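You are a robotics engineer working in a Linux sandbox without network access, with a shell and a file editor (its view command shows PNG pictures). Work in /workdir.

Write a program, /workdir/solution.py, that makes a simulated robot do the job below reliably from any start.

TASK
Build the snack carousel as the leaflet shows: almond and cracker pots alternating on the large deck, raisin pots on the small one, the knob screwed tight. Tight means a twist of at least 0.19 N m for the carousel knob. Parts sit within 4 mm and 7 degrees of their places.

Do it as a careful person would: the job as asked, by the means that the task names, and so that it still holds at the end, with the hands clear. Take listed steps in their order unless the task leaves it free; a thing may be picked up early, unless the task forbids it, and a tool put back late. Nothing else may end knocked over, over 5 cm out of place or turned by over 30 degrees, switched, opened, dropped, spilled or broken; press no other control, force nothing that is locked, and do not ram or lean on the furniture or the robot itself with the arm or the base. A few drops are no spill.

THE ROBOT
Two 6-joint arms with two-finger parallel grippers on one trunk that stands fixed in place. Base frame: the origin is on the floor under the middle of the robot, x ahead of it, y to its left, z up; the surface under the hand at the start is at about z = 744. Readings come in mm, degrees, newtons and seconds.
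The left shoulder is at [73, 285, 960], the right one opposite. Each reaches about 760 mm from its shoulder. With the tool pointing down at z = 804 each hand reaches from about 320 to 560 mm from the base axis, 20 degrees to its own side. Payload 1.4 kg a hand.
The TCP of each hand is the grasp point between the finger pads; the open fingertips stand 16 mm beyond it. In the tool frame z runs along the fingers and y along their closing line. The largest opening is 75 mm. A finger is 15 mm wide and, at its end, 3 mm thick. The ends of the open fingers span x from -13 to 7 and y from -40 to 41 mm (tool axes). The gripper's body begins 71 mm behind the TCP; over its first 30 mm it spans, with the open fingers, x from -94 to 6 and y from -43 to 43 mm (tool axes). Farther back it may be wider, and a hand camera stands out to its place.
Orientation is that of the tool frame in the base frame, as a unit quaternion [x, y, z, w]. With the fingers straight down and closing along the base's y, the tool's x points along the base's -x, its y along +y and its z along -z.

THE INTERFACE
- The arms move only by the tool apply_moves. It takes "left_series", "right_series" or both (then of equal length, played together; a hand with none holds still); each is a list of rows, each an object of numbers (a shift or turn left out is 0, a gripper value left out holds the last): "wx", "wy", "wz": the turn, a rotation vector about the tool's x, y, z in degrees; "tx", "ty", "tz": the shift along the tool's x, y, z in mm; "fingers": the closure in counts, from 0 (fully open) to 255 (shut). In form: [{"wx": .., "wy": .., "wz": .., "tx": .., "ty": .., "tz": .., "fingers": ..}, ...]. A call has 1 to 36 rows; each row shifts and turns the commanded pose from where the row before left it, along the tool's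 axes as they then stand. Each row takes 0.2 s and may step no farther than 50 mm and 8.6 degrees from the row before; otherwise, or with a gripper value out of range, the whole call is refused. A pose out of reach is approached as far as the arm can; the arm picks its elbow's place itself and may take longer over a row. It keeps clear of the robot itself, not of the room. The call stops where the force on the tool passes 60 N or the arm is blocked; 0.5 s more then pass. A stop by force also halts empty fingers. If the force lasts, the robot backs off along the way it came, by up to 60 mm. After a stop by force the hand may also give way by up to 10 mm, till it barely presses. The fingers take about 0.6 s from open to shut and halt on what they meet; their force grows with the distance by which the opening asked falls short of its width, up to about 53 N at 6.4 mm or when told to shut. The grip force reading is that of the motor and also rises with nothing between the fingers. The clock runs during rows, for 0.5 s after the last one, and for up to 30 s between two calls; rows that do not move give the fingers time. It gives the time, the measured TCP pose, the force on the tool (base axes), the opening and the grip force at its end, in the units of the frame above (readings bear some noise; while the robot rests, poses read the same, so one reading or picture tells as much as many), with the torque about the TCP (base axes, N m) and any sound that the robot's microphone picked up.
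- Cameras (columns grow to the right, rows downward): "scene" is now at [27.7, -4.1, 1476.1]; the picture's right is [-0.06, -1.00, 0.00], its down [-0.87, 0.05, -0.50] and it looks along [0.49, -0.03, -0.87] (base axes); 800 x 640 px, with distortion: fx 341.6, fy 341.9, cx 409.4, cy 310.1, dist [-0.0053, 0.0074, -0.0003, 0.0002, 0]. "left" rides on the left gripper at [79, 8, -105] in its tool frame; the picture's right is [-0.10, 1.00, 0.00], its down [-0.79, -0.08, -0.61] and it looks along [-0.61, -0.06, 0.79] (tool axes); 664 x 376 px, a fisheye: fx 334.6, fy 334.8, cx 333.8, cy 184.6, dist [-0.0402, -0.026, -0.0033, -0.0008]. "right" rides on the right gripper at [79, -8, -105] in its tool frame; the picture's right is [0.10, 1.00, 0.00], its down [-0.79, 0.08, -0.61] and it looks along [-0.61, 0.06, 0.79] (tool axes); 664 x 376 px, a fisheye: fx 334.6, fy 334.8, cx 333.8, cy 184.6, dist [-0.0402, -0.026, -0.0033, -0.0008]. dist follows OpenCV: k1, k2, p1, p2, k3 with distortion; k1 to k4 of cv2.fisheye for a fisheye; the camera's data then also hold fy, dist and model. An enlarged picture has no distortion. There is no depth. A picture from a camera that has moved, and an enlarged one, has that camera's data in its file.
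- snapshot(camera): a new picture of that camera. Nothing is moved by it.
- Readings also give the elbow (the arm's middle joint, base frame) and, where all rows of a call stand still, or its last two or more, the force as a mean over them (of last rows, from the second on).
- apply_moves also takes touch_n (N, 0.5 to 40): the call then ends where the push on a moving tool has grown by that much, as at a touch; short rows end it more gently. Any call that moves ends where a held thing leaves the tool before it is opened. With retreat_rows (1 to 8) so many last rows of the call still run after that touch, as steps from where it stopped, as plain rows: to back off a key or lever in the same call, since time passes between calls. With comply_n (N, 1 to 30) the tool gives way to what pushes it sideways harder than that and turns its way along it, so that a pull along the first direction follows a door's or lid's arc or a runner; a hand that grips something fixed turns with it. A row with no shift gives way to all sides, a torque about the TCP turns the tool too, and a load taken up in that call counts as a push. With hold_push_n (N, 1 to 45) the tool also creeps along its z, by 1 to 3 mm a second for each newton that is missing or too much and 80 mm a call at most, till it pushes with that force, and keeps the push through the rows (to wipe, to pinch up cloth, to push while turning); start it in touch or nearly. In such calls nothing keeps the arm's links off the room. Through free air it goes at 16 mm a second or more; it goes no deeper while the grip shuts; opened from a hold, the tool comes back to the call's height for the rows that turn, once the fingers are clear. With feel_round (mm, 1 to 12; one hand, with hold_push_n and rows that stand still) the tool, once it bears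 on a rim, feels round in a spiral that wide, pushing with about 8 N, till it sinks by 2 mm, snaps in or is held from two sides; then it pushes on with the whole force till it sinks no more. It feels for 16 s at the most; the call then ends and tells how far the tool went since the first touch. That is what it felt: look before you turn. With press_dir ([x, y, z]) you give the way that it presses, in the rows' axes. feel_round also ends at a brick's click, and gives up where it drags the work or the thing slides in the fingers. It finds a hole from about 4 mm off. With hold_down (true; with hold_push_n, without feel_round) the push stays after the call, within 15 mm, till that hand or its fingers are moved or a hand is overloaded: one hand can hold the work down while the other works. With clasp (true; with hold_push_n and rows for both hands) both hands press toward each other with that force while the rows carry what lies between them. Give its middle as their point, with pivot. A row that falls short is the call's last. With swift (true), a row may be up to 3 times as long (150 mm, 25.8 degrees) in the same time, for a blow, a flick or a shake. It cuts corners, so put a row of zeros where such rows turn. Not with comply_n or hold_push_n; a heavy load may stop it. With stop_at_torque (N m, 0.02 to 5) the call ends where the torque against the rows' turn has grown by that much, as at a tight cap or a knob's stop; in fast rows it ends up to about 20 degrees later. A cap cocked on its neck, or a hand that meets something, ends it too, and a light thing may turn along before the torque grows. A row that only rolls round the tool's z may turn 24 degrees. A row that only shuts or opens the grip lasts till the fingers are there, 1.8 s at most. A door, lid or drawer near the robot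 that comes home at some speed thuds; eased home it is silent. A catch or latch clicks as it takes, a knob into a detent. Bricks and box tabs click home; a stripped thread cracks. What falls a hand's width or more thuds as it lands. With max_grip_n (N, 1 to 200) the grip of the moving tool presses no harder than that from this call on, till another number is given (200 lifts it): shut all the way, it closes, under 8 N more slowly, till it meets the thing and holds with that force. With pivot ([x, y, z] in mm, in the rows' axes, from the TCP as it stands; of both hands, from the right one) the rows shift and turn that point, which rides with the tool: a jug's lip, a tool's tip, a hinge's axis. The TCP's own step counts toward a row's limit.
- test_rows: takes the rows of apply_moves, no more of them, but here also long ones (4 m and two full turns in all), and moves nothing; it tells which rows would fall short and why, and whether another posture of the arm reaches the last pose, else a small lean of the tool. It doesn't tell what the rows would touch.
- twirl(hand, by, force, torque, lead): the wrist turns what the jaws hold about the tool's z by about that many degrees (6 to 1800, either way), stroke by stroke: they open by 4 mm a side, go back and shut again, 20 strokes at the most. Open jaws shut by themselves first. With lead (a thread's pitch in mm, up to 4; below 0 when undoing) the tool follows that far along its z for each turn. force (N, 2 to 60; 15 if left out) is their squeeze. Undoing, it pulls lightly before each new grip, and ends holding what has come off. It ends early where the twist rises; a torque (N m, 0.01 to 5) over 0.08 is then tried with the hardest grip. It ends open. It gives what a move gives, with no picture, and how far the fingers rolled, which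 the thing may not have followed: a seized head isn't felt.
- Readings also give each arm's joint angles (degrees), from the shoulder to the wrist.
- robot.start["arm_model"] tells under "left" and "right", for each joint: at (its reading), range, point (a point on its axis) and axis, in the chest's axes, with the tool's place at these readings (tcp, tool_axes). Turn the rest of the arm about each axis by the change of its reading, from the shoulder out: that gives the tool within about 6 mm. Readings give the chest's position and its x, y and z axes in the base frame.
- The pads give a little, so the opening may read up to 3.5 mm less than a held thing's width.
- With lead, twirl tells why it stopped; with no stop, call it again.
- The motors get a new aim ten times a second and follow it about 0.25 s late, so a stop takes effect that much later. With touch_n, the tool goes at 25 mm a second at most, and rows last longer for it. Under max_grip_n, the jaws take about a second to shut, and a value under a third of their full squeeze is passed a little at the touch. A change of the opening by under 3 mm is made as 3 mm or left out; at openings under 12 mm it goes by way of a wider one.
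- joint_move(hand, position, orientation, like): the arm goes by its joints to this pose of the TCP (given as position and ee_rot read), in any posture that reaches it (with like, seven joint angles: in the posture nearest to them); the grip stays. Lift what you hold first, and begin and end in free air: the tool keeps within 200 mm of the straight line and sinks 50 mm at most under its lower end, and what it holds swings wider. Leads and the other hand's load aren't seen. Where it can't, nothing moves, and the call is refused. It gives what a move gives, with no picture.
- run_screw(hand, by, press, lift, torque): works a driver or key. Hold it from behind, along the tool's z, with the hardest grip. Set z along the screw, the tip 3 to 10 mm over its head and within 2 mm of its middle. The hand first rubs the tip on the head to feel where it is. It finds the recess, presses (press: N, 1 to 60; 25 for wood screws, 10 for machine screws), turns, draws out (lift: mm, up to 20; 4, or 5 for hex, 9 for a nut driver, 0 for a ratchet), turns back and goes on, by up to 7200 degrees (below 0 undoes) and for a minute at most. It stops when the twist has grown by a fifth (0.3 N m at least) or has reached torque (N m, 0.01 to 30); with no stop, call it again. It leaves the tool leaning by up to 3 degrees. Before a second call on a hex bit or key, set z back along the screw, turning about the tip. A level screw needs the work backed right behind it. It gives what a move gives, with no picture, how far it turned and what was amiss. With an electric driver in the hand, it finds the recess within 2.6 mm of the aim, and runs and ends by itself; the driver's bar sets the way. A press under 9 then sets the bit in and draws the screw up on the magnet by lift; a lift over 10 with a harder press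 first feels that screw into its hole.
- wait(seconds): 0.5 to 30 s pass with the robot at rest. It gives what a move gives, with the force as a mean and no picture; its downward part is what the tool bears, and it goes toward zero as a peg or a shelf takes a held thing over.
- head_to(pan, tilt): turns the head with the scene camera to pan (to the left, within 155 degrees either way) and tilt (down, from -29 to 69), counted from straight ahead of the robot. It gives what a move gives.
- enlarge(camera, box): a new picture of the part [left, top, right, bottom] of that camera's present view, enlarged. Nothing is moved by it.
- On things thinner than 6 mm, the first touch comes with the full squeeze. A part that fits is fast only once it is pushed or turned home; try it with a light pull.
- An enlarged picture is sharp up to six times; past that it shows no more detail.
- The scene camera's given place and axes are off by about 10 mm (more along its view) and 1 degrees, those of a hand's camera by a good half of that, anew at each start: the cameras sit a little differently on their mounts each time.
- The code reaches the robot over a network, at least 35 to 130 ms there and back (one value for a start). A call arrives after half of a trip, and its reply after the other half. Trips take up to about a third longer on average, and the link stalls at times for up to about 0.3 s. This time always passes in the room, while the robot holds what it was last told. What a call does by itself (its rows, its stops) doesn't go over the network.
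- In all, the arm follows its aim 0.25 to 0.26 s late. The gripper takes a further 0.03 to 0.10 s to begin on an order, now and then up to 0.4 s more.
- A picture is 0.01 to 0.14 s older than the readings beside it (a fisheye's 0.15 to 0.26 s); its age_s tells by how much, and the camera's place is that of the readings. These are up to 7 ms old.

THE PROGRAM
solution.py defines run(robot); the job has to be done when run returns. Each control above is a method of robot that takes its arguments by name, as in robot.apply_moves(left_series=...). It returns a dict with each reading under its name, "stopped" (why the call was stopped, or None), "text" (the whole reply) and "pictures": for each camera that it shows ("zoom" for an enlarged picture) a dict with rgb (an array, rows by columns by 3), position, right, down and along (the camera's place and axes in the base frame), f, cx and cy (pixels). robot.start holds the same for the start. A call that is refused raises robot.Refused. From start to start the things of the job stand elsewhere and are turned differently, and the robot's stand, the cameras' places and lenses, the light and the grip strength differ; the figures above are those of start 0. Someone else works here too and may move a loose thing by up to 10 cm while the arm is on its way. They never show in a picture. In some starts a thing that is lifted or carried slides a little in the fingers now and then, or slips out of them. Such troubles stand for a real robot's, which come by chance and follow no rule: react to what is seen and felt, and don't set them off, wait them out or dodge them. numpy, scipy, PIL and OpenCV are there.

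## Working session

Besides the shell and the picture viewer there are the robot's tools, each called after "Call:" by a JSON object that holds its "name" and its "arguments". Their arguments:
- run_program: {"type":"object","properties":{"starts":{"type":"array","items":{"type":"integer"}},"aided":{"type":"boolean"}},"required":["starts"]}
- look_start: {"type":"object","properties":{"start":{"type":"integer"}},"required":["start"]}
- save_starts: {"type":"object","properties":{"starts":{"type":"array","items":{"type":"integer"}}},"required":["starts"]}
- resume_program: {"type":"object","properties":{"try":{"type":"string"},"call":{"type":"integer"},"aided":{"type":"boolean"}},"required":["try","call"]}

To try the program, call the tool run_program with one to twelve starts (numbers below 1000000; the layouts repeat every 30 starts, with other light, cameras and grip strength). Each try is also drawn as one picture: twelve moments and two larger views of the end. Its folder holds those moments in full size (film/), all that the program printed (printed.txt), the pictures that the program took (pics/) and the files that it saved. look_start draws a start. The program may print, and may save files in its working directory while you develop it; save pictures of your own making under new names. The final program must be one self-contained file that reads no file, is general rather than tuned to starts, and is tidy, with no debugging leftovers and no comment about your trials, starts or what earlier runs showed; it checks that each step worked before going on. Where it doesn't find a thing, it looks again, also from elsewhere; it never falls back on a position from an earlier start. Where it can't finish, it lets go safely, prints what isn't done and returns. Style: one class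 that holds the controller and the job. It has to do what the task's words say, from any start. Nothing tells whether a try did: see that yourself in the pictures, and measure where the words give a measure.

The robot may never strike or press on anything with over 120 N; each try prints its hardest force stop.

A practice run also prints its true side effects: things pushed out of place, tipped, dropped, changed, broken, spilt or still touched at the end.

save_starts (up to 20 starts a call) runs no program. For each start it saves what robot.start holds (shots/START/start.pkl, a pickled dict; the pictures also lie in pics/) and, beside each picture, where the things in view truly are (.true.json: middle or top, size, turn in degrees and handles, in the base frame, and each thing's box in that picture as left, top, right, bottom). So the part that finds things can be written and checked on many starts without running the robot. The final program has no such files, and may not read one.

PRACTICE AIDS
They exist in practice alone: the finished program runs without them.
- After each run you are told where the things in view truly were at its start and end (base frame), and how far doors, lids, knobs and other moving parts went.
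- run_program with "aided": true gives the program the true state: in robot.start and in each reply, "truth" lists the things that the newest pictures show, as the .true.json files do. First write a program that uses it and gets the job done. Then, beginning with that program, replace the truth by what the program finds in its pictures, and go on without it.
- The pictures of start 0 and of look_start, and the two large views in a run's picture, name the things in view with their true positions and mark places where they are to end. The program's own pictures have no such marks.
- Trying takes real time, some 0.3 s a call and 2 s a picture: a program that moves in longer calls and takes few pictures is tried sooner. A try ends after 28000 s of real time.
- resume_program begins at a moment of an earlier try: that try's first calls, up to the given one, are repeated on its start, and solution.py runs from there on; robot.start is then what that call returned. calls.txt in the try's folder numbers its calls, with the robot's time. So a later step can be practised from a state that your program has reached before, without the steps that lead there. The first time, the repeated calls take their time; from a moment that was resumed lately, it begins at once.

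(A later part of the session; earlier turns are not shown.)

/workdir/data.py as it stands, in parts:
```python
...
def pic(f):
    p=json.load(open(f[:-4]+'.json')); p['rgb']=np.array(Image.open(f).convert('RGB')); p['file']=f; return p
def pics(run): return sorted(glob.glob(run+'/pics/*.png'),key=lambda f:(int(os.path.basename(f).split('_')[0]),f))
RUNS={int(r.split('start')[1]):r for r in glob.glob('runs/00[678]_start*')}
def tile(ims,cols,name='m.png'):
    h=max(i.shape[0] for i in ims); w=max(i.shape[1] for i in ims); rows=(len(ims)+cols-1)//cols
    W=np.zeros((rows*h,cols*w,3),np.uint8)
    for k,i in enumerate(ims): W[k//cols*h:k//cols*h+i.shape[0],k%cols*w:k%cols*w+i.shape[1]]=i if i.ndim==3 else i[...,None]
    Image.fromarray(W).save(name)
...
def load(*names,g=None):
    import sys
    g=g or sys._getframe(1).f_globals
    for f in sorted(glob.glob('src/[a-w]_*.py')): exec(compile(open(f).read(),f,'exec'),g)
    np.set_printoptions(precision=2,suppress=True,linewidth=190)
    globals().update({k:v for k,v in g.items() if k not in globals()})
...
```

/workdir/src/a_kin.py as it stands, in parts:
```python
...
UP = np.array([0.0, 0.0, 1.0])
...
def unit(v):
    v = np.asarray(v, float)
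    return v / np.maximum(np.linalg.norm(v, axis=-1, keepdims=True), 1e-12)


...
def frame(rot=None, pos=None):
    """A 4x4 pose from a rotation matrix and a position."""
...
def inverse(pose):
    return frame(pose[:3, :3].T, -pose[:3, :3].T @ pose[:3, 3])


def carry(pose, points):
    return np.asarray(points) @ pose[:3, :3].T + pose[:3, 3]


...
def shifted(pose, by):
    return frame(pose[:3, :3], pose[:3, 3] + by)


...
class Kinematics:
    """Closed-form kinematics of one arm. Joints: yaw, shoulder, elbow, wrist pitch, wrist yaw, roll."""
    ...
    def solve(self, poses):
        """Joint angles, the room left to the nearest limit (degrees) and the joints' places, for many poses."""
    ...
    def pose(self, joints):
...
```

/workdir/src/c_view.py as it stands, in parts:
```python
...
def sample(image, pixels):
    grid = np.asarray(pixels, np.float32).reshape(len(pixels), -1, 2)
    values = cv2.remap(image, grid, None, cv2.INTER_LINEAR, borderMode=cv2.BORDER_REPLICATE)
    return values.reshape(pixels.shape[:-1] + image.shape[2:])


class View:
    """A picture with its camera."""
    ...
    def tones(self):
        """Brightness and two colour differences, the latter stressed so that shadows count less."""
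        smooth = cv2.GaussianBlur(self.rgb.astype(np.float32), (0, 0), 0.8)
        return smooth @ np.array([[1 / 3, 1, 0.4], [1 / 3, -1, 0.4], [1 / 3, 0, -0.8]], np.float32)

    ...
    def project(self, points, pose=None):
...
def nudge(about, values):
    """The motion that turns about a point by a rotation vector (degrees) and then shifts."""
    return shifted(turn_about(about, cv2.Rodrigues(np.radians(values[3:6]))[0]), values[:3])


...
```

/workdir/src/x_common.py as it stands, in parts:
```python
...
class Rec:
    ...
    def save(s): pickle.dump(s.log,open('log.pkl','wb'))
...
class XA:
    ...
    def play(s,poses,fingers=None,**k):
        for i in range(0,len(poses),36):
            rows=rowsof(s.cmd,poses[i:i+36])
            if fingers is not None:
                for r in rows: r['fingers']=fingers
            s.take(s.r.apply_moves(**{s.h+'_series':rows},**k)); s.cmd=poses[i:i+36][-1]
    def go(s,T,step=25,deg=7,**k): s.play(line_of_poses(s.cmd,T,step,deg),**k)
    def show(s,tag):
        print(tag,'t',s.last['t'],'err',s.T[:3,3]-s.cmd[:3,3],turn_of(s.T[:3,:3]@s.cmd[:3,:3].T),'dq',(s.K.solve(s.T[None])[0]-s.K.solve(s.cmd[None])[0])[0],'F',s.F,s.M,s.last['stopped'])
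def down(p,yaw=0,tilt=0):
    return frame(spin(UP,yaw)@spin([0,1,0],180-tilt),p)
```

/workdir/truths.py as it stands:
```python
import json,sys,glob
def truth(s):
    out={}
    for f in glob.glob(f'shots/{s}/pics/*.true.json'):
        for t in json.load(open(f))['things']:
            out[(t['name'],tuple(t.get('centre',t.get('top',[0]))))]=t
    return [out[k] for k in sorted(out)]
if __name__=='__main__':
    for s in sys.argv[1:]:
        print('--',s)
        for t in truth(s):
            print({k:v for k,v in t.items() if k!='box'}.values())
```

View /workdir/m.png

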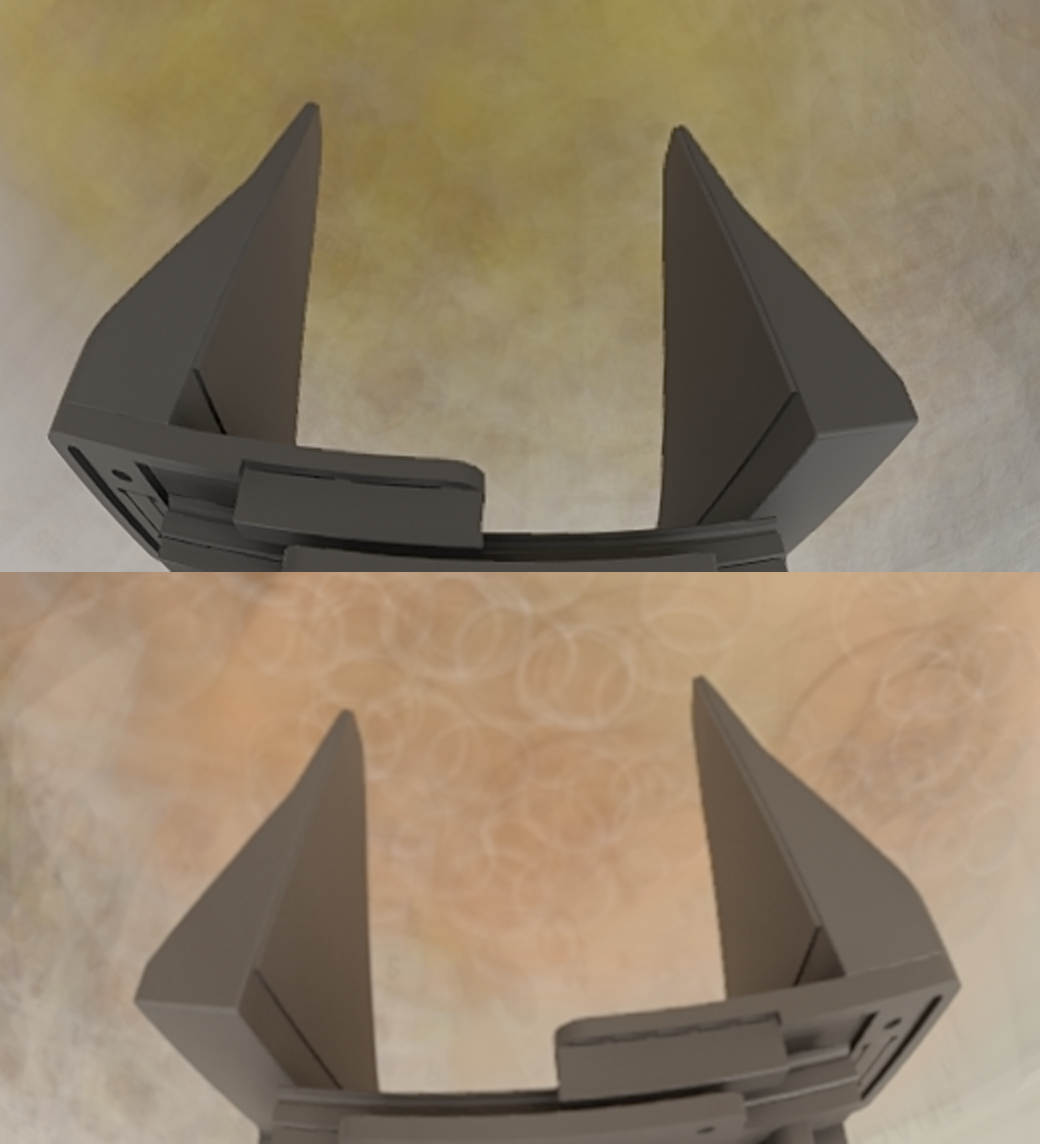

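```bash
cd /workdir && cat > fingerfit.py <<'E'
from data import *; load()
G=[]
for s in (12,13,14,16,18,20,22,23,24,25,26,27,19,21,15,29):
    F=pics(RUNS[s]); L=pickle.load(open(RUNS[s]+'/log.pkl','rb')); recs=[]; last=None
    for n,k,r in L[1:]:
        if 'left_position' in r: last=r
        if r['pictures']: recs.append((k['camera'],last))
    for h in('right','left'):
        V=[];Z=[]
        for f,(c,r) in zip(F[3:],recs):
            if c!=h: continue
            v=View(pic(f)); v.pose=inverse(frame(Rotation.from_quat(r[h+'_ee_rot']).as_matrix(),r[h+'_position']))@v.pose; v.w=r[h+'_width']
            (V if v.fisheye else Z).append(v)
        v=V[0]; v.rgb=np.mean([u.rgb for u in V],0); v.w=np.mean([u.w for u in V])
        G.append((s,h,v.pose,[v]+(Z[-3:] if len(Z)>3 else [])))
M=np.array([(-46,0,-35),(-22,0,-1),(-3.5,0,16.5),(6,0,16),(7,1.5,15),(3.5,7,-4),(8,23,-52),(7,23.5,-57)],float)
NS=[8,8,4,2,8,14,2]
def pts(M,w):
    P=np.vstack([M[i]+((np.arange(n)+.5)/n)[:,None]*(M[i+1]-M[i]) for i,n in enumerate(NS)]); D=np.vstack([np.tile(unit(M[i+1]-M[i]),(n,1)) for i,n in enumerate(NS)])
    P=P+[0,w/2,0]; return np.vstack([P,P*[1,-1,1]]),np.vstack([D,-D*[1,-1,1]])
X=np.zeros((len(G),6))
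def find(v,C,M,reach):
    P,D=pts(M,v.w); u=v.project(P,C); t=unit(v.project(P+.1*D,C)-u); n=t[:,::-1]*[1,-1]; k=v.focal[0]/335
    st=np.arange(-reach*k-2,reach*k+2.1,.5); pr=sample(v.tones[...,0],u[:,None]+st[:,None]*n[:,None]); sl=pr[:,3:]-pr[:,:-3]; st=(st[3:]+st[:-3])/2
    b=(sl/(pr[:,:-3]+10)*np.exp(-.5*(st/reach/k)**2))[:,4:-4].argmax(1)+4; row=np.arange(len(u))
    idx=b[:,None]+np.arange(-4,5); w=np.maximum(sl[row[:,None],idx],0)**2+1e-9; o=(w*st[idx]).sum(1)/w.sum(1)
    ok=np.all((u>4)&(u<v.size-5),1)*np.clip(sl[row,b]/10,0,1)
    return u+o[:,None]*n,n/k*ok[:,None]
for it,reach in enumerate([25,12,6,3,3,2,2]):
    O=[[find(v,nudge(C[:3,3],x)@C,M,reach) for v in V] for (s,h,C,V),x in zip(G,X)]
    def res(g,x,M):
        s,h,C,V=G[g]; c=nudge(C[:3,3],x)@C
        return np.concatenate([np.sum((v.project(pts(M,v.w)[0],c)-t)*n,1)/0.3 for v,(t,n) in zip(V,O[g])])
    sp=np.array([4,4,4,.5,.5,.5])
    if it<3:
        for g in range(len(G)): X[g]=optimize.least_squares(lambda x:np.r_[res(g,x,M),x/sp],X[g],loss='soft_l1',f_scale=reach/2).x
    else:
        M0=M.copy(); ms=np.ones(M.shape)*2; ms[:4,1]=0.02
        f=lambda z:np.concatenate([np.r_[res(g,z[6*g:6*g+6],z[-M.size:].reshape(-1,3)),z[6*g:6*g+6]/sp] for g in range(len(G))]+[(z[-M.size:]-M0.ravel())/ms.ravel()])
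        r=optimize.least_squares(f,np.r_[X.ravel(),M.ravel()],loss='soft_l1',f_scale=2,max_nfev=8); X=r.x[:-M.size].reshape(-1,6); M=r.x[-M.size:].reshape(-1,3); print(np.median(np.abs(r.fun))*.3)
print(M)
for g,x in zip(G,X): print(g[0],g[1],x,round(g[3][0].w,1))
print(X.mean(0),X.std(0))
pickle.dump({(g[0],g[1]):nudge(g[2][:3,3],x)@g[2] for g,x in zip(G,X)},open('mounts.pkl','wb'))
E
time python3 fingerfit.py
```

```text
0.2214733214737473
0.1778307708429456
0.13965876361544285
0.12985803089082767
[[-48.22   2.07 -31.7 ]
 [-18.29   0.04   1.34]
 [ -4.46  -0.29  15.07]
 [  5.     0.09  16.35]
 [  5.77   2.62  16.62]
 [  5.91   7.5  -11.22]
 [  6.06  21.72 -45.61]
 [ -2.39  33.26 -92.93]]
12 right [ 1.89 -1.82  4.73  0.18  0.18 -0.82] 75.1
12 left [-2.02  2.7  -1.19 -0.5  -0.69 -0.17] 75.1
13 right [ 1.24  0.64 -6.9   0.03  0.47 -0.38] 75.0
13 left [-6.96 -0.35  2.6  -0.68 -0.13  0.35] 75.0
14 right [-1.93  1.63 -4.19 -0.73  0.17  0.35] 75.0
14 left [ 2.21  1.96 -1.86  0.72  0.24 -0.15] 75.0
16 right [ 9.76  2.36 -6.78 -0.3  -0.5  -0.47] 75.0
16 left [ 5.3  -2.12 -1.54  0.27  0.73  0.04] 75.0
18 right [ -1.62 -20.05  11.93  -8.81  -4.92  -6.02] 75.0
18 left [ 1.84  0.1   4.39 -0.34 -0.61  0.09] 75.0
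20 right [-1.82 -2.8  -5.78  0.2   0.24 -0.47] 75.0
20 left [ 3.76 -4.29 -0.38 -0.29  0.62 -0.18] 75.0
22 right [-3.36  2.    5.7  -0.9  -0.04 -0.11] 74.9
22 left [-1.95  3.08  2.51  0.15  0.47 -0.52] 74.9
23 right [ 1.48  4.03 -1.32 -0.44  0.25 -0.44] 75.0
23 left [-6.82  4.79 -3.44 -0.18  0.06 -0.15] 75.0
24 right [-0.8   0.6   0.66 -0.8   0.22 -0.24] 75.0
24 left [-10.38  -3.83   6.01  -0.08   0.4   -0.38] 75.0
25 right [-4.34  1.14  4.64 -0.22  0.1   0.34] 75.0
25 left [ 1.82  4.95 -8.    0.06  0.02  0.26] 75.0
26 right [ 3.27 -2.18 -6.36  0.21  0.22 -0.5 ] 75.0
26 left [ 2.91  0.23 -0.47 -0.37 -0.37  0.17] 75.0
27 right [-3.63  1.44  3.27  0.14 -0.55  0.02] 75.1
27 left [-5.09  2.63  4.07 -0.24  0.26 -0.08] 75.1
19 right [-3.4   0.87  2.27 -1.09  0.17  0.44] 75.0
19 left [ 7.62 -5.63  2.39  0.36 -0.25  0.3 ] 75.0
21 right [ 2.35 -2.9  -2.03 -0.02  0.11 -0.11] 75.0
21 left [ 2.53 -2.02 -0.31 -0.48 -0.02  0.43] 75.0
15 right [ 11.19  -2.29 -11.34  -0.03  -0.54   0.22] 75.0
15 left [ 2.7  12.8  -6.5  -0.09  0.02 -0.28] 75.0
29 right [ 5.84 -5.38 -0.44 -0.39 -0.46 -0.37] 74.9
29 left [-1.76  1.92  8.36 -0.38  0.18 -0.17] 74.9
[ 0.37 -0.18 -0.17 -0.47 -0.12 -0.28] [4.72 5.03 5.12 1.55 0.93 1.08]
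real	0m56.873s
user	1m1.576s
sys	0m0.551s
```

```bash
cd /workdir && cat > src/x4.py <<'E'
def jgo(a,q):
    q0=a.K.solve(a.cmd[None])[0][0]; n=int(np.abs(np.array(q)-q0).sum()/7)+1
    a.play([a.K.pose(q0+(np.array(q)-q0)*(i+1)/n) for i in range(n)])
def run(robot):
    robot=Rec(robot); a=XA(robot,'right'); b=XA(robot,'left')
    b.go(down([230,330,990])); 
    PARK=[-15,-38,92,80,90,0]
    jgo(a,PARK); jgo(b,PARK)
    v=View(robot.snapshot(camera='scene')['pictures']['scene'])
    p=np.array([400,60,1080.]); d=unit(p-v.pose[:3,3])
    for k in range(2):
        z=unit([0.55,0.8,0]); mid=p-80*z; d=unit(mid-v.pose[:3,3]); z=unit(z-d*(z@d))
        best=None
        for sg in(1,-1):
            R=np.stack([np.cross(sg*d,z),sg*d,z],1) if k==0 else np.stack([sg*d,np.cross(z,sg*d),z],1)
            P=frame(R,mid+80*z); q,room,_=a.K.solve(P[None])
            if best is None or room[0]>best[0]: best=(room[0],q[0])
        print(best); jgo(a,best[1]); robot.wait(seconds=0.5)
        c=v.project(carry(a.T,[0,0,-100])); h=v.focal[0]*0.36
        robot.enlarge(camera='scene',box=[int(c[0]-h*1.25),int(c[1]-h),int(c[0]+h*1.25),int(c[1]+h)])
    jgo(a,a.K.solve(down([350,-30,900],30)[None])[0][0])
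    a.go(down([350,-30,790],30),fingers=150); a.show('above')
    a.go(down([350,-30,720],30),step=2,touch_n=4); a.show('touch'); print(a.last['text'])
    a.cmd=a.T.copy(); a.play([a.cmd]*3); a.show('still')
    for dz in (-2,-2,-3,7,3,3,20): a.go(shifted(a.cmd,dz*UP)); a.show('dz %d z %.1f'%(dz,a.T[2,3]))
    a.play([a.cmd]*15,hold_push_n=5); a.show('push'); print(a.last['text'][:600])
    a.cmd=a.T.copy(); a.play([a.cmd]*3); a.show('still')
    a.go(shifted(a.cmd,30*UP)); a.show('up')
    for k in range(10): a.go(shifted(a.cmd,np.array([0.5,0,0]))); print(a.T[:3,3]-a.cmd[:3,3],end='')
    print()
    for k in range(10): a.go(shifted(a.cmd,np.array([-0.5,0,0]))); print(a.T[:3,3]-a.cmd[:3,3],end='')
    robot.save()
E
cat src/a_kin.py src/x_common.py src/x_view.py src/x4.py > solution.py
```

```text
(no output)
```

Call:
{"name": "run_program", "arguments": {"starts": [19]}}

```text
start 19: the program ran to its end; ended at 71 s after 46 calls; force stops 0; side effects: none; picture: runs/009_start19/film.png
truly, at the start (base frame, mm): thrust bearing middle [387.0, -204.0, 751.0], turned -80.0 degrees; large deck middle [352.0, 250.0, 765.0], turned -93.0 degrees; almond pot middle [497.0, -280.0, 777.0], turned -10.0 degrees; cracker pot middle [579.0, -255.0, 777.0], turned 20.0 degrees; almond pot middle [581.0, -425.0, 777.0], turned 130.0 degrees; cracker pot middle [591.0, -323.0, 777.0], turned 36.0 degrees; almond pot middle [388.0, -385.0, 777.0], turned -61.0 degrees; cracker pot middle [463.0, -191.0, 777.0], turned -150.0 degrees; long spacer middle [401.0, -287.0, 766.0], turned -80.0 degrees; small deck middle [421.0, 462.0, 763.0], turned -30.0 degrees; raisin pot middle [622.0, -514.0, 769.0], turned -107.0 degrees; raisin pot middle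 [491.0, -356.0, 769.0], turned -70.0 degrees; raisin pot middle [455.0, -491.0, 769.0], turned -171.0 degrees; short spacer middle [515.0, -151.0, 754.0], turned 135.0 degrees; brass collar middle [475.0, -427.0, 750.0], turned 31.0 degrees; carousel knob middle [554.0, -491.0, 766.0], turned 56.0 degrees
truly, at the end (base frame, mm): thrust bearing middle [387.0, -204.0, 751.0], turned -80.0 degrees; large deck middle [352.0, 250.0, 765.0], turned -93.0 degrees; almond pot middle [497.0, -280.0, 777.0], turned -10.0 degrees; cracker pot middle [579.0, -255.0, 777.0], turned 20.0 degrees; almond pot middle [581.0, -425.0, 777.0], turned 130.0 degrees; cracker pot middle [591.0, -323.0, 777.0], turned 36.0 degrees; almond pot middle [388.0, -385.0, 777.0], turned -61.0 degrees; cracker pot middle [463.0, -191.0, 777.0], turned -150.0 degrees; long spacer middle [401.0, -287.0, 766.0], turned -80.0 degrees; small deck middle [421.0, 462.0, 763.0], turned -30.0 degrees; raisin pot middle [622.0, -514.0, 769.0], turned -107.0 degrees; raisin pot middle [491.0, -356.0, 769.0], turned -70.0 degrees; raisin pot middle [455.0, -491.0, 769.0], turned -171.0 degrees; short spacer middle [515.0, -151.0, 754.0], turned 135.0 degrees; brass collar middle [475.0, -427.0, 750.0], turned 31.0 degrees; carousel knob middle [554.0, -491.0, 766.0], turned 56.0 degrees
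ot
still t 43.7 err [ 0.2 -0.3  1. ] [-0.14  0.08 -0.14] dq [-0.04  0.03 -0.28  0.4   0.05  0.1 ] F [-0.9 -1.5 -0.2] [ 0.01  0.   -0.06] None
dz -2 z 790.9 t 44.5 err [-0.2  0.1  2.8] [-0.14  0.08 -0.14] dq [ 0.03 -0.16 -0.38  0.7   0.05  0.17] F [-0.5 -0.2  1.2] [-0.04 -0.01  0.03] None
dz -2 z 789.2 t 45.2 err [ 0.4 -0.2  3.1] [-0.11 -0.03 -0.14] dq [-0.03 -0.24 -0.33  0.62  0.1   0.11] F [-0.6  0.  -0.2] [-0.01  0.   -0.02] None
dz -3 z 786.6 t 46.0 err [1.5 0.8 3.5] [ 0.06 -0.22 -0.14] dq [-0.03 -0.23 -0.52  0.54  0.1   0.11] F [-0.5  0.4  0.7] [-0.06 -0.01 -0.05] None
dz 7 z 788.0 t 46.8 err [-1.  -1.2 -2.1] [-0.48  0.46 -0.14] dq [-0.02  0.52 -0.3   0.45  0.05  0.12] F [-0.4  1.   0.3] [ 0.01 -0.02  0.01] None
dz 3 z 791.2 t 47.6 err [-1.   0.4 -1.9] [-0.42  0.24  0.  ] dq [ 0.18  0.53 -0.41  0.35  0.15  0.18] F [ 3.   2.3 -1.7] [ 0.03  0.01 -0.01] None
dz 3 z 793.7 t 48.4 err [ 0.  -0.7 -2.4] [-0.42  0.24 -0.14] dq [-0.02  0.57 -0.37  0.26  0.15  0.12] F [-0.1  0.5 -0.4] [ 0.01 -0.02 -0.01] None
dz 20 z 815.0 t 49.3 err [-1.1  0.3 -1.1] [-0.31  0.27  0.  ] dq [ 0.14  0.36 -0.3   0.35  0.05  0.14] F [-3.8 -3.5  0.5] [ 0.04 -0.03  0.05] None
push t 52.9 err [  1.6   1.3 -42.8] [ 0.03 -0.11 -0.14] dq [-0.01  4.57  2.34 -7.01  0.05  0.13] F [-1.1  0.1  0. ] [-0.01  0.05  0.01] None
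t: 52.9
left_position: [217.5, 341.7, 1161.3]
left_ee_rot: [-0.119, 0.913, 0.053, 0.386]
left_ft_force: [-0.1, 0.8, 0.6]
left_mean force: [0.16, -0.21, -0.18]
left_wrist_torque: [0.03, -0.01, 0.02]
left_width: 75.0
left_grip_force: 0.1
left_joint angles: [-14.0, -38.0, 0.0, 92.2, 79.9, 90.9, 0.4]
left_elbow: [-77.9, 265.1, 1168.2]
right_position: [350.2, -28.6, 773.3]
right_ee_rot: [-0.26, 0.966, 0.001, 0.001]
right_ft_force: [-1.1, 0.1, 0.0]
right_mean force: [-0.63, -0.39, 1.43]
right_wrist_torque: [-0.01, 0.05, 0.01]
right_width: 30.5
right_grip_force: 0.0
right_joint angles: [41.8, 48.6, 0
still t 54.1 err [ 0.1  0.1 -0.2] [ 0.14 -0.08  0.  ] dq [-0.02 -0.09  0.2  -0.26 -0.05 -0.02] F [0.5 0.5 1.2] [ 0.    0.01 -0.01] None
up t 55.1 err [-1.6 -1.9 -5.4] [-0.34  0.38  0.  ] dq [-0.05  0.49  0.55 -0.53 -0.   -0.05] F [-0.4  0.   0.6] [ 0.02 -0.02 -0.01] None
[-2.1 -1.9 -5.5][-2.3 -2.  -5. ][-2.8 -2.  -5. ][-1.4 -1.5 -3.4][-1.8 -1.5 -3.3][-1.8 -1.8 -3.2][-1.3 -0.8 -2.1][-1.8 -0.9 -2.1][-1.4 -1.  -1.6][-1.9 -1.  -1.6]
[-1.4 -1.  -1.6][-1.  -0.9 -1.6][-0.5 -0.9 -1.6][-1.  -1.4 -2.4][-0.5 -1.5 -2.5][-0.9 -1.5 -3.1][-0.3 -1.7 -3.2][-1.4 -2.3 -4.4][-0.9 -2.5 -4.5][-0.7 -2.3 -4.5]
```

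```bash
cd /workdir && grep -v "^left_\|^right_j\|^right_el\|^chest" runs/009_start19/printed.txt | head -20 | cut -c1-400; cat > t.py <<'E'
from data import *; load()
run='runs/009_start19'; F=pics(run); L=pickle.load(open(run+'/log.pkl','rb')); recs=[]
for n,k,r in L[1:]:
    if 'left_position' in r: last=r
    if r['pictures']: recs.append(last)
    if 'hold_push_n' in k: print(r['text'][600:])
ims=[]
for k,(f,r) in enumerate(zip(F[4:],recs[1:])):
    v=View(pic(f)); T=frame(Rotation.from_quat(r['right_ee_rot']).as_matrix(),r['right_position']); im=(255*(v.rgb/255)**.6).astype(np.uint8)
    for a in range(-100,101,20):
        for z in range(-240,21,20):
            p=[a,0,z] if k==0 else [0,a,z]
            cv2.circle(im,tuple(v.project(carry(T,p)).astype(int)),3 if a%100==0 and z%100==0 else 1,(0,255,0),-1)
    ims.append(im)
tile(ims,2)
E
python3 t.py
```

```text
(np.float64(16.93325536496006), array([ 34.04,  14.33, 128.19, -71.07,  58.78,  63.96]))
(np.float64(19.695015159972215), array([ 43.06,   6.47, 134.69, -68.3 ,  67.37, -29.13]))
above t 41.5 err [-0.5  0.3  1.9] [ 0.28 -0.16  0.13] dq [ 0.05 -0.52  0.42 -0.21 -0.1  -0.08] F [-0.5 -0.5  0.9] [-0.01  0.04  0.01] None
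touch t 42.5 err [-1.4  0.1 70.1] [0.11 0.03 0.27] dq [ 0.12 -8.64 -1.82 10.41 -0.1  -0.15] F [ 0.5 -0.3 -1. ] [ 0.01  0.01 -0.02] stopped in row 2 (right hand): the force on the tool changed by as much as was asked; the commanded pose now lies on the row's line, as far along as the tool got
t: 42.5
right_position: [348.6, -29.9, 790.1]
right_ee_rot: [-0.261, 0.965, 0.001, 0.0]
right_ft_force: [0.5, -0.3, -1.0]
right_wrist_torque: [0.01, 0.01, -0.02]
right_width: 30.5
right_grip_force: 0.1
right joints allow a turn about the tool's z of: [110.0, -130.0]
head pan, tilt: [7.0, 56.4]
stopped in row 2 (right hand): the force on the tool changed by as much as was asked; the commanded pose now lies on the row's line, as far along as the tool got
still t 43.7 err [ 0.2 -0.3  1. ] [-0.14  0.08 -0.14] dq [-0.04  0.03 -0.28  0.4   0.05  0.1 ] F [-0.9 -1.5 -0.2] [ 0.01  0.   -0.06] None
dz -2 z 790.9 t 44.5 err [-0.2  0.1  2.8] [-0.14  0.08 -0.14] dq [ 0.03 -0.16 -0.38  0.7   0.05  0.17] F [-0.5 -0.2  1.2] [-0.04 -0.01  0.03] None
dz -2 z 789.2 t 45.2 err [ 0.4 -0.2  3.1] [-0.11 -0.03 -0.14] dq [-0.03 -0.24 -0.33  0.62  0.1   0.11] F [-0.6  0.  -0.2] [-0.01  0.   -0.02] None
dz -3 z 786.6 t 46.0 err [1.5 0.8 3.5] [ 0.06 -0.22 -0.14] dq [-0.03 -0.23 -0.52  0.54  0.1   0.11] F [-0.5  0.4  0.7] [-0.06 -0.01 -0.05] None
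dz 7 z 788.0 t 46.8 err [-1.  -1.2 -2.1] [-0.48  0.46 -0.14] dq [-0.02  0.52 -0.3   0.45  0.05  0.12] F [-0.4  1.   0.3] [ 0.01 -0.02  0.01] None
dz 3 z 791.2 t 47.6 err [-1.   0.4 -1.9] [-0.42  0.24  0.  ] dq [ 0.18  0.53 -0.41  0.35  0.15  0.18] F [ 3.   2.3 -1.7] [ 0.03  0.01 -0.01] None
.0, 83.8, 47.4, 90.0, 11.7]
right_elbow: [223.0, -154.9, 1135.0]
right joints allow a turn about the tool's z of: [110.0, -130.0]
chest position: [-0.1, 0.2, 959.9]
chest axes: [[1.0, 0.0, 0.0], [0.0, 1.0, 0.0], [0.0, 0.0, 1.0]]
head pan, tilt: [7.0, 56.4]
```

View /workdir/m.png

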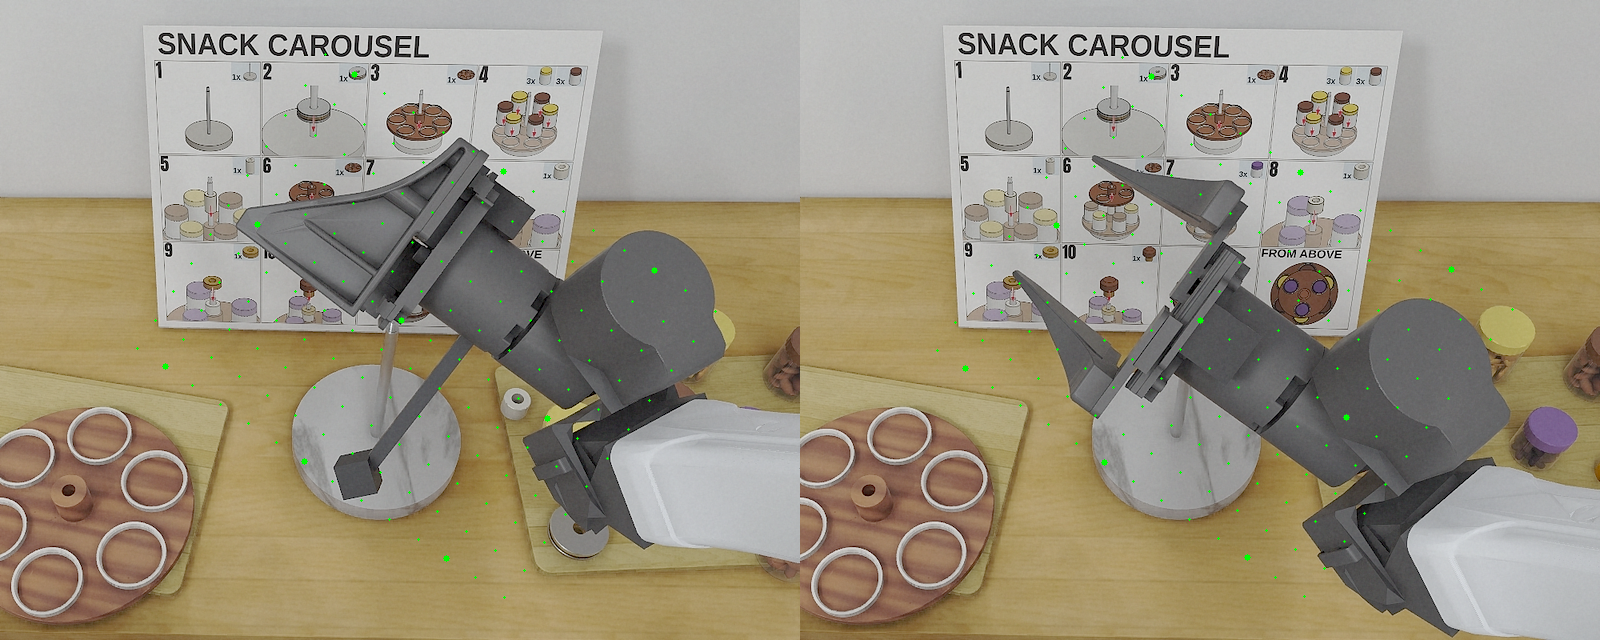

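```bash
cd /workdir
cat > src/x5.py <<'E'
def jgo(a,q):
    q0=a.K.solve(a.cmd[None])[0][0]; n=int(np.abs(np.array(q)-q0).sum()/7)+1
    a.play([a.K.pose(q0+(np.array(q)-q0)*(i+1)/n) for i in range(n)])
def run(robot):
    robot=Rec(robot); a=XA(robot,'right'); b=XA(robot,'left')
    b.go(down([230,330,990])); 
    PARK=[-15,-38,92,80,90,0]
    jgo(a,PARK); jgo(b,PARK); D=[]; rng=np.random.default_rng(0)
    def rec(arm,tag): D.append((arm.h,tag,arm.K.solve(arm.cmd[None])[0][0],arm.K.solve(arm.T[None])[0][0],np.delete(arm.last[arm.h+'_joint angles'],2),arm.T,arm.cmd))
    for arm,P in ((a,down([520,-150,920],20,25)),(a,down([350,-300,880],0,0)),(b,down([520,150,920],-20,25))):
        q0=arm.K.solve(P[None])[0][0]; jgo(arm,q0); rec(arm,'go')
        for d in np.r_[np.arange(0,1.2,.1),np.arange(1.2,-1.2,-.1),np.arange(-1.2,1.2,.1)]:
            arm.play([arm.K.pose(q0+d)]); rec(arm,'stair')
        robot.wait(seconds=5)
        arm.play([arm.cmd]); rec(arm,'wait')
        for k in range(40):
            arm.play([arm.K.pose(q0+rng.normal(0,.7,6))]); rec(arm,'jump')
    pickle.dump(D,open('D.pkl','wb'))
E
cat src/a_kin.py src/x_common.py src/x_view.py src/x5.py > solution.py
```

```text
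(no output)
```

Call:
{"name": "run_program", "arguments": {"starts": [19,4,7]}}

```text
start 19: the program ran to its end; ended at 283 s after 312 calls; force stops 0; side effects: none; picture: runs/010_start19/film.png
truly, at the start (base frame, mm): thrust bearing middle [387.0, -204.0, 751.0], turned -80.0 degrees; large deck middle [352.0, 250.0, 765.0], turned -93.0 degrees; almond pot middle [497.0, -280.0, 777.0], turned -10.0 degrees; cracker pot middle [579.0, -255.0, 777.0], turned 20.0 degrees; almond pot middle [581.0, -425.0, 777.0], turned 130.0 degrees; cracker pot middle [591.0, -323.0, 777.0], turned 36.0 degrees; almond pot middle [388.0, -385.0, 777.0], turned -61.0 degrees; cracker pot middle [463.0, -191.0, 777.0], turned -150.0 degrees; long spacer middle [401.0, -287.0, 766.0], turned -80.0 degrees; small deck middle [421.0, 462.0, 763.0], turned -30.0 degrees; raisin pot middle [622.0, -514.0, 769.0], turned -107.0 degrees; raisin pot middle [491.0, -356.0, 769.0], turned -70.0 degrees; raisin pot middle [455.0, -491.0, 769.0], turned -171.0 degrees; short spacer middle [515.0, -151.0, 754.0], turned 135.0 degrees; brass collar middle [475.0, -427.0, 750.0], turned 31.0 degrees; carousel knob middle [554.0, -491.0, 766.0], turned 56.0 degrees
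truly, at the end (base frame, mm): thrust bearing middle [387.0, -204.0, 751.0], turned -80.0 degrees; large deck middle [352.0, 250.0, 765.0], turned -93.0 degrees; almond pot middle [497.0, -280.0, 777.0], turned -10.0 degrees; cracker pot middle [579.0, -255.0, 777.0], turned 20.0 degrees; almond pot middle [581.0, -425.0, 777.0], turned 130.0 degrees; cracker pot middle [591.0, -323.0, 777.0], turned 36.0 degrees; almond pot middle [388.0, -385.0, 777.0], turned -61.0 degrees; cracker pot middle [463.0, -191.0, 777.0], turned -150.0 degrees; long spacer middle [401.0, -287.0, 766.0], turned -80.0 degrees; small deck middle [421.0, 462.0, 763.0], turned -30.0 degrees; raisin pot middle [622.0, -514.0, 769.0], turned -107.0 degrees; raisin pot middle [491.0, -356.0, 769.0], turned -70.0 degrees; raisin pot middle [455.0, -491.0, 769.0], turned -171.0 degrees; short spacer middle [515.0, -151.0, 754.0], turned 135.0 degrees; brass collar middle [475.0, -427.0, 750.0], turned 31.0 degrees; carousel knob middle [554.0, -491.0, 766.0], turned 56.0 degrees

start 4: the program ran to its end; ended at 275 s after 312 calls; force stops 0; side effects: none; picture: runs/010_start4/film.png
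truly, at the start (base frame, mm): thrust bearing middle [358.0, -182.0, 748.0], turned 25.0 degrees; large deck middle [492.0, 200.0, 763.0], turned 82.0 degrees; almond pot middle [465.0, -131.0, 773.0], turned -103.0 degrees; cracker pot middle [535.0, -251.0, 773.0], turned 36.0 degrees; almond pot middle [458.0, -389.0, 773.0], turned 93.0 degrees; cracker pot middle [530.0, -328.0, 773.0], turned 76.0 degrees; almond pot middle [464.0, -246.0, 773.0], turned -124.0 degrees; cracker pot middle [358.0, -349.0, 773.0], turned -121.0 degrees; long spacer middle [587.0, -189.0, 754.0], turned -112.0 degrees; small deck middle [618.0, 452.0, 761.0], turned 150.0 degrees; raisin pot middle [520.0, -449.0, 766.0], turned -128.0 degrees; raisin pot middle [428.0, -324.0, 766.0], turned -81.0 degrees; raisin pot middle [456.0, -535.0, 762.0], turned 153.0 degrees; short spacer middle [363.0, -263.0, 752.0], turned -47.0 degrees; brass collar middle [368.0, -411.0, 748.0], turned 100.0 degrees; carousel knob middle [399.0, -506.0, 763.0], turned -1.0 degrees
truly, at the end (base frame, mm): thrust bearing middle [358.0, -182.0, 748.0], turned 25.0 degrees; large deck middle [492.0, 200.0, 763.0], turned 82.0 degrees; almond pot middle [465.0, -131.0, 773.0], turned -103.0 degrees; cracker pot middle [535.0, -251.0, 773.0], turned 36.0 degrees; almond pot middle [458.0, -389.0, 773.0], turned 93.0 degrees; cracker pot middle [530.0, -328.0, 773.0], turned 76.0 degrees; almond pot middle [464.0, -246.0, 773.0], turned -124.0 degrees; cracker pot middle [358.0, -349.0, 773.0], turned -121.0 degrees; long spacer middle [587.0, -189.0, 754.0], turned -112.0 degrees; small deck middle [618.0, 452.0, 761.0], turned 150.0 degrees; raisin pot middle [520.0, -449.0, 766.0], turned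 -128.0 degrees; raisin pot middle [428.0, -324.0, 766.0], turned -81.0 degrees; raisin pot middle [456.0, -535.0, 762.0], turned 153.0 degrees; short spacer middle [363.0, -263.0, 752.0], turned -47.0 degrees; brass collar middle [368.0, -411.0, 748.0], turned 100.0 degrees; carousel knob middle [399.0, -506.0, 763.0], turned -1.0 degrees

start 7: the program ran to its end; ended at 289 s after 312 calls; force stops 0; side effects: none; picture: runs/010_start7/film.png
truly, at the start (base frame, mm): thrust bearing middle [457.0, -213.0, 754.0], turned -85.0 degrees; large deck middle [457.0, 199.0, 767.0], turned -79.0 degrees; almond pot middle [595.0, -175.0, 777.0], turned -64.0 degrees; cracker pot middle [602.0, -277.0, 777.0], turned 45.0 degrees; almond pot middle [664.0, -453.0, 773.0], turned -52.0 degrees; cracker pot middle [608.0, -352.0, 777.0], turned 85.0 degrees; almond pot middle [505.0, -350.0, 777.0], turned 177.0 degrees; cracker pot middle [526.0, -208.0, 777.0], turned -155.0 degrees; long spacer middle [504.0, -268.0, 767.0], turned -161.0 degrees; small deck middle [420.0, 439.0, 765.0], turned -110.0 degrees; raisin pot middle [661.0, -559.0, 762.0], turned 19.0 degrees; raisin pot middle [411.0, -112.0, 762.0], turned -44.0 degrees; raisin pot middle [470.0, -431.0, 770.0], turned 95.0 degrees; short spacer middle [452.0, -383.0, 757.0], turned 75.0 degrees; brass collar middle [418.0, -466.0, 744.0], turned 111.0 degrees; carousel knob middle [533.0, -537.0, 767.0], turned -78.0 degrees
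truly, at the end (base frame, mm): thrust bearing middle [457.0, -213.0, 754.0], turned -85.0 degrees; large deck middle [457.0, 199.0, 767.0], turned -79.0 degrees; almond pot middle [595.0, -175.0, 777.0], turned -64.0 degrees; cracker pot middle [602.0, -277.0, 777.0], turned 45.0 degrees; almond pot middle [664.0, -453.0, 773.0], turned -52.0 degrees; cracker pot middle [608.0, -352.0, 777.0], turned 85.0 degrees; almond pot middle [505.0, -350.0, 777.0], turned 177.0 degrees; cracker pot middle [526.0, -208.0, 777.0], turned -155.0 degrees; long spacer middle [504.0, -268.0, 767.0], turned -161.0 degrees; small deck middle [420.0, 439.0, 765.0], turned -110.0 degrees; raisin pot middle [661.0, -559.0, 762.0], turned 19.0 degrees; raisin pot middle [411.0, -112.0, 762.0], turned -44.0 degrees; raisin pot middle [470.0, -431.0, 770.0], turned 95.0 degrees; short spacer middle [452.0, -383.0, 757.0], turned 75.0 degrees; brass collar middle [418.0, -466.0, 744.0], turned 111.0 degrees; carousel knob middle [533.0, -537.0, 767.0], turned -78.0 degrees
```

```bash
cd /workdir && cat > plot.py <<'E'
import numpy as np,cv2
COL=[(220,0,0),(0,150,0),(0,0,255),(200,130,0),(160,0,160),(0,150,150),(0,0,0)]
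def plot(series,w=320,h=220,xr=None,yr=None,title='',line=True):
    im=np.full((h,w,3),255,np.uint8); X=np.concatenate([np.asarray(s[0],float) for s in series]); Y=np.concatenate([np.asarray(s[1],float) for s in series])
    xr=xr or (X.min(),X.max()+1e-9); yr=yr or (Y.min(),Y.max()+1e-9)
    f=lambda x,y:np.stack([(np.asarray(x)-xr[0])/(xr[1]-xr[0])*(w-10)+5,h-5-(np.asarray(y)-yr[0])/(yr[1]-yr[0])*(h-20)],-1).astype(np.int32)
    cv2.polylines(im,[f(xr,[0,0]),f([0,0],yr)],False,(200,200,200))
    for (x,y),c in zip(series,COL*9):
        if line: cv2.polylines(im,[f(x,y)],False,c,1,cv2.LINE_AA)
        else:
            for p in f(x,y): cv2.circle(im,tuple(map(int,p)),2,c,-1)
    cv2.putText(im,'%s x%.3g..%.3g y%.3g..%.3g'%(title,*xr,*yr),(3,11),0,.38,(0,0,0)); im[:,-1]=0; im[-1]=0; return im
E
cat > t.py <<'E'
from data import *; load(); from plot import plot
ims=[]
for s in (19,4,7):
    D=pickle.load(open(f'runs/010_start{s}/D.pkl','rb')); n=len(D)//3
    G=[D[i*n:(i+1)*n] for i in range(3)]; C=np.array([[d[2] for d in g] for g in G]); Q=np.array([[d[4] for d in g] for g in G]); Q2=np.array([[d[3] for d in g] for g in G])
    print((Q-Q2).mean((0,1)),(Q-Q2).std((0,1)))
    ims+=[plot([(np.arange(62),(C-Q)[g,:62,j]) for g in range(3)],yr=(-1.2,1.2),title=f's{s} j{j+1}') for j in range(6)]
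    if s==19: ims+=[plot([((C[g,62:,j]-Q[g,61:-1,j]),(C-Q)[g,62:,j]) for g in range(3)],yr=(-1.2,1.2),xr=(-2.5,2.5),title=f's{s} j{j+1}',line=False) for j in range(6)]
tile(ims,6)
E
python3 t.py
```

```text
[ 0.02 -0.02  0.04 -0.02  0.01  0.02] [0.04 0.06 0.1  0.09 0.06 0.05]
[ 0.01 -0.04  0.01  0.03  0.    0.01] [0.04 0.06 0.08 0.08 0.06 0.06]
[ 0.    0.02 -0.05  0.04  0.   -0.  ] [0.04 0.06 0.09 0.08 0.06 0.06]
```

View /workdir/m.png

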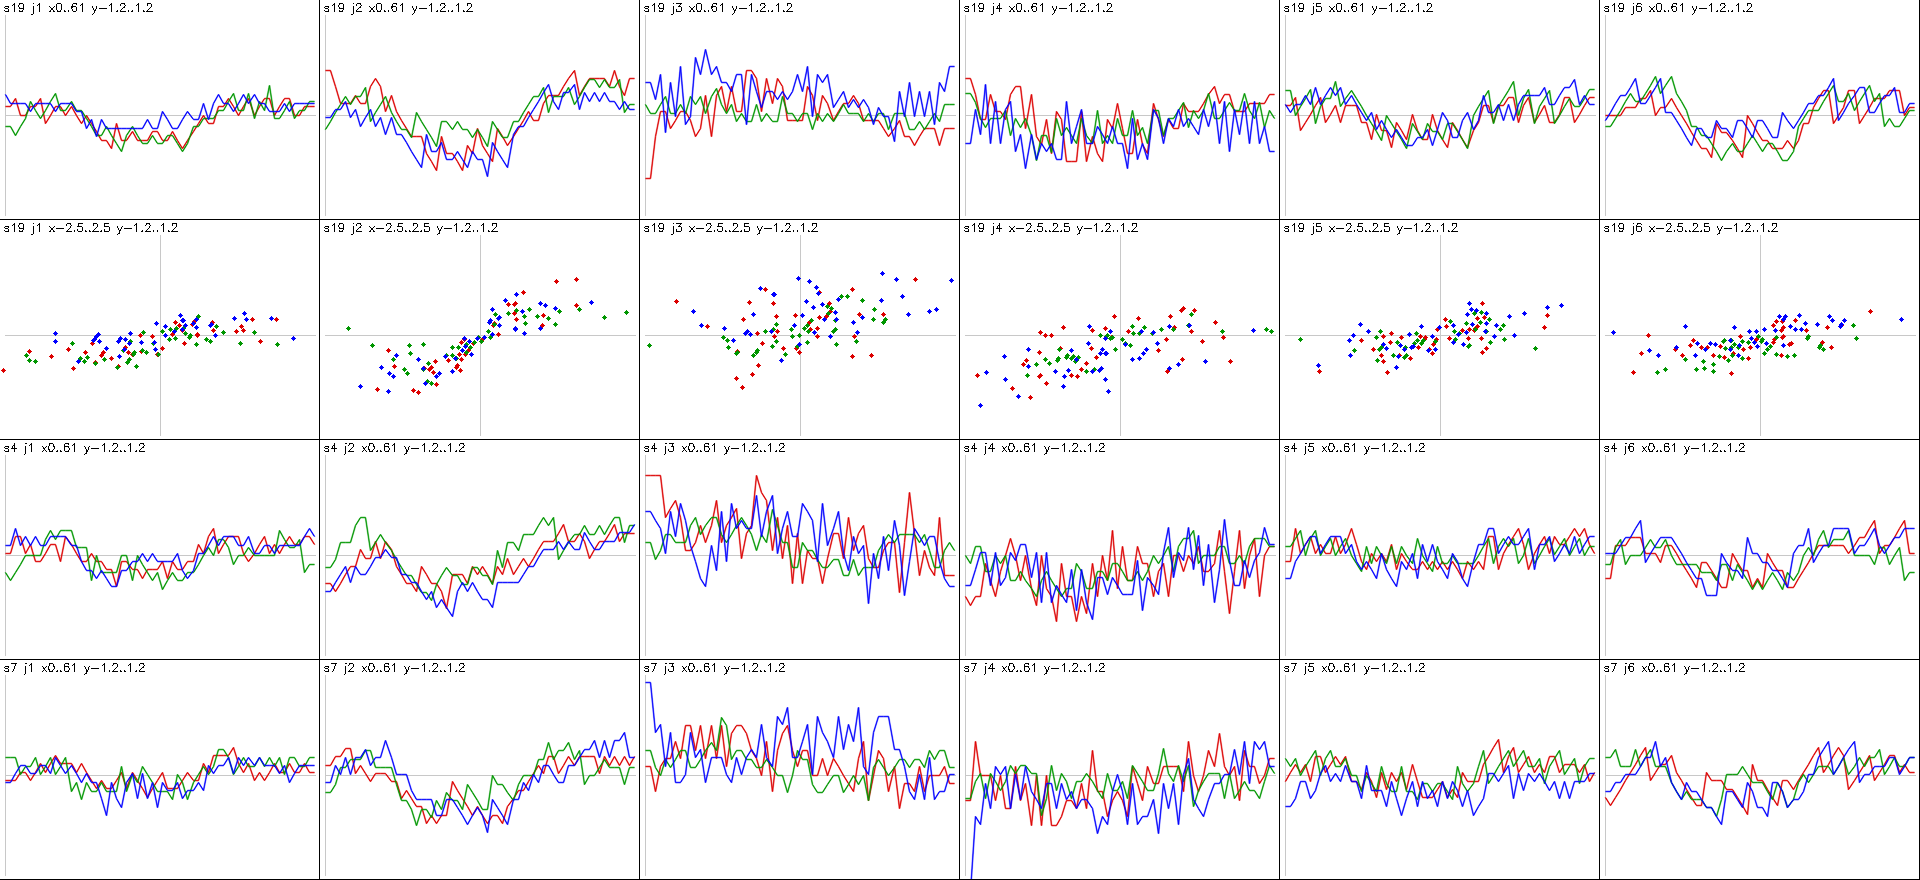

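```bash
cd /workdir && cat > t.py <<'E'
from data import *; load(); from plot import plot
ims=[]
for s in (19,4,7):
    D=pickle.load(open(f'runs/010_start{s}/D.pkl','rb')); n=len(D)//3; d0=pickle.load(open(f'shots/{s}/start.pkl','rb'))
    for i in range(3):
        g=D[i*n:(i+1)*n]; h=g[0][0]; K=Kinematics(h,d0['arm_model'][h],np.array(d0['chest position']))
        C=np.array([d[2] for d in g]); Q=np.array([d[3] for d in g]); P=np.array([d[5][:3,3] for d in g]); PC=np.array([d[6][:3,3] for d in g])
        J=np.array([(K.pose(C[0]+.01*e)[:3,3]-K.pose(C[0])[:3,3])/.01 for e in np.eye(6)])
        def pred(x): return C[1:]-x[6:]-np.clip(C[1:]-x[6:]-Q[:-1],-abs(x[:6]),abs(x[:6]))
        r=optimize.least_squares(lambda x:np.r_[((pred(x)-Q[1:])@J).ravel(),3*(pred(x)-Q[1:]).ravel()],np.r_[np.ones(6)*.15,np.zeros(6)])
        print(s,h,r.x[:6],r.x[6:],'raw',(P-PC).std(0),'model',((pred(r.x)-Q[1:])@J).std(0),'wait',P[61]-P[60])
        if i==0: ims.append(plot([(np.arange(62),(P-PC)[:62,j]) for j in range(3)],w=600,yr=(-5,5)))
tile(ims,3)
E
python3 t.py
```

```text
19 right [0.16 0.31 0.11 0.11 0.11 0.18] [-0.05 -0.09  0.14 -0.16 -0.04 -0.07] raw [0.81 1.22 2.26] model [0.59 0.66 0.91] wait [0. 0. 0.]
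19 right [0.16 0.22 0.12 0.1  0.13 0.25] [-0.07 -0.03  0.08 -0.14 -0.01 -0.07] raw [0.96 0.79 1.08] model [0.49 0.46 0.47] wait [0. 0. 0.]
19 left [0.12 0.34 0.09 0.05 0.17 0.16] [ 0.   -0.15  0.32 -0.27  0.01  0.02] raw [0.73 0.92 2.45] model [0.48 0.49 0.98] wait [0. 0. 0.]
4 right [0.14 0.26 0.14 0.07 0.11 0.17] [-0.   -0.1   0.18 -0.17  0.   -0.03] raw [1.08 1.16 2.23] model [0.81 0.81 1.49] wait [-0.3  1.   0.3]
4 right [0.13 0.23 0.12 0.1  0.1  0.14] [-0.05 -0.08  0.21 -0.13  0.03 -0.08] raw [1.02 0.92 1.17] model [0.81 0.69 0.66] wait [ 0.  -0.1  0. ]
4 left [0.15 0.31 0.13 0.05 0.11 0.16] [ 0.01 -0.04  0.01 -0.13 -0.04  0.01] raw [0.93 1.29 2.16] model [0.76 0.8  1.35] wait [-0.2 -0.4  0.3]
7 right [0.11 0.32 0.1  0.06 0.12 0.14] [ 0.03 -0.11  0.13 -0.09  0.05 -0.02] raw [0.87 1.04 2.35] model [0.74 0.84 1.15] wait [0. 0. 0.]
7 right [0.13 0.24 0.14 0.04 0.14 0.18] [-0.01 -0.12  0.14 -0.05  0.02 -0.08] raw [1.07 0.72 1.23] model [0.81 0.49 0.59] wait [ 0.  -0.1  0. ]
7 left [0.15 0.28 0.1  0.1  0.11 0.21] [-0.03 -0.04  0.16 -0.19 -0.16 -0.05] raw [1.06 1.3  2.29] model [0.88 0.82 1.28] wait [0.  0.  0.1]
```

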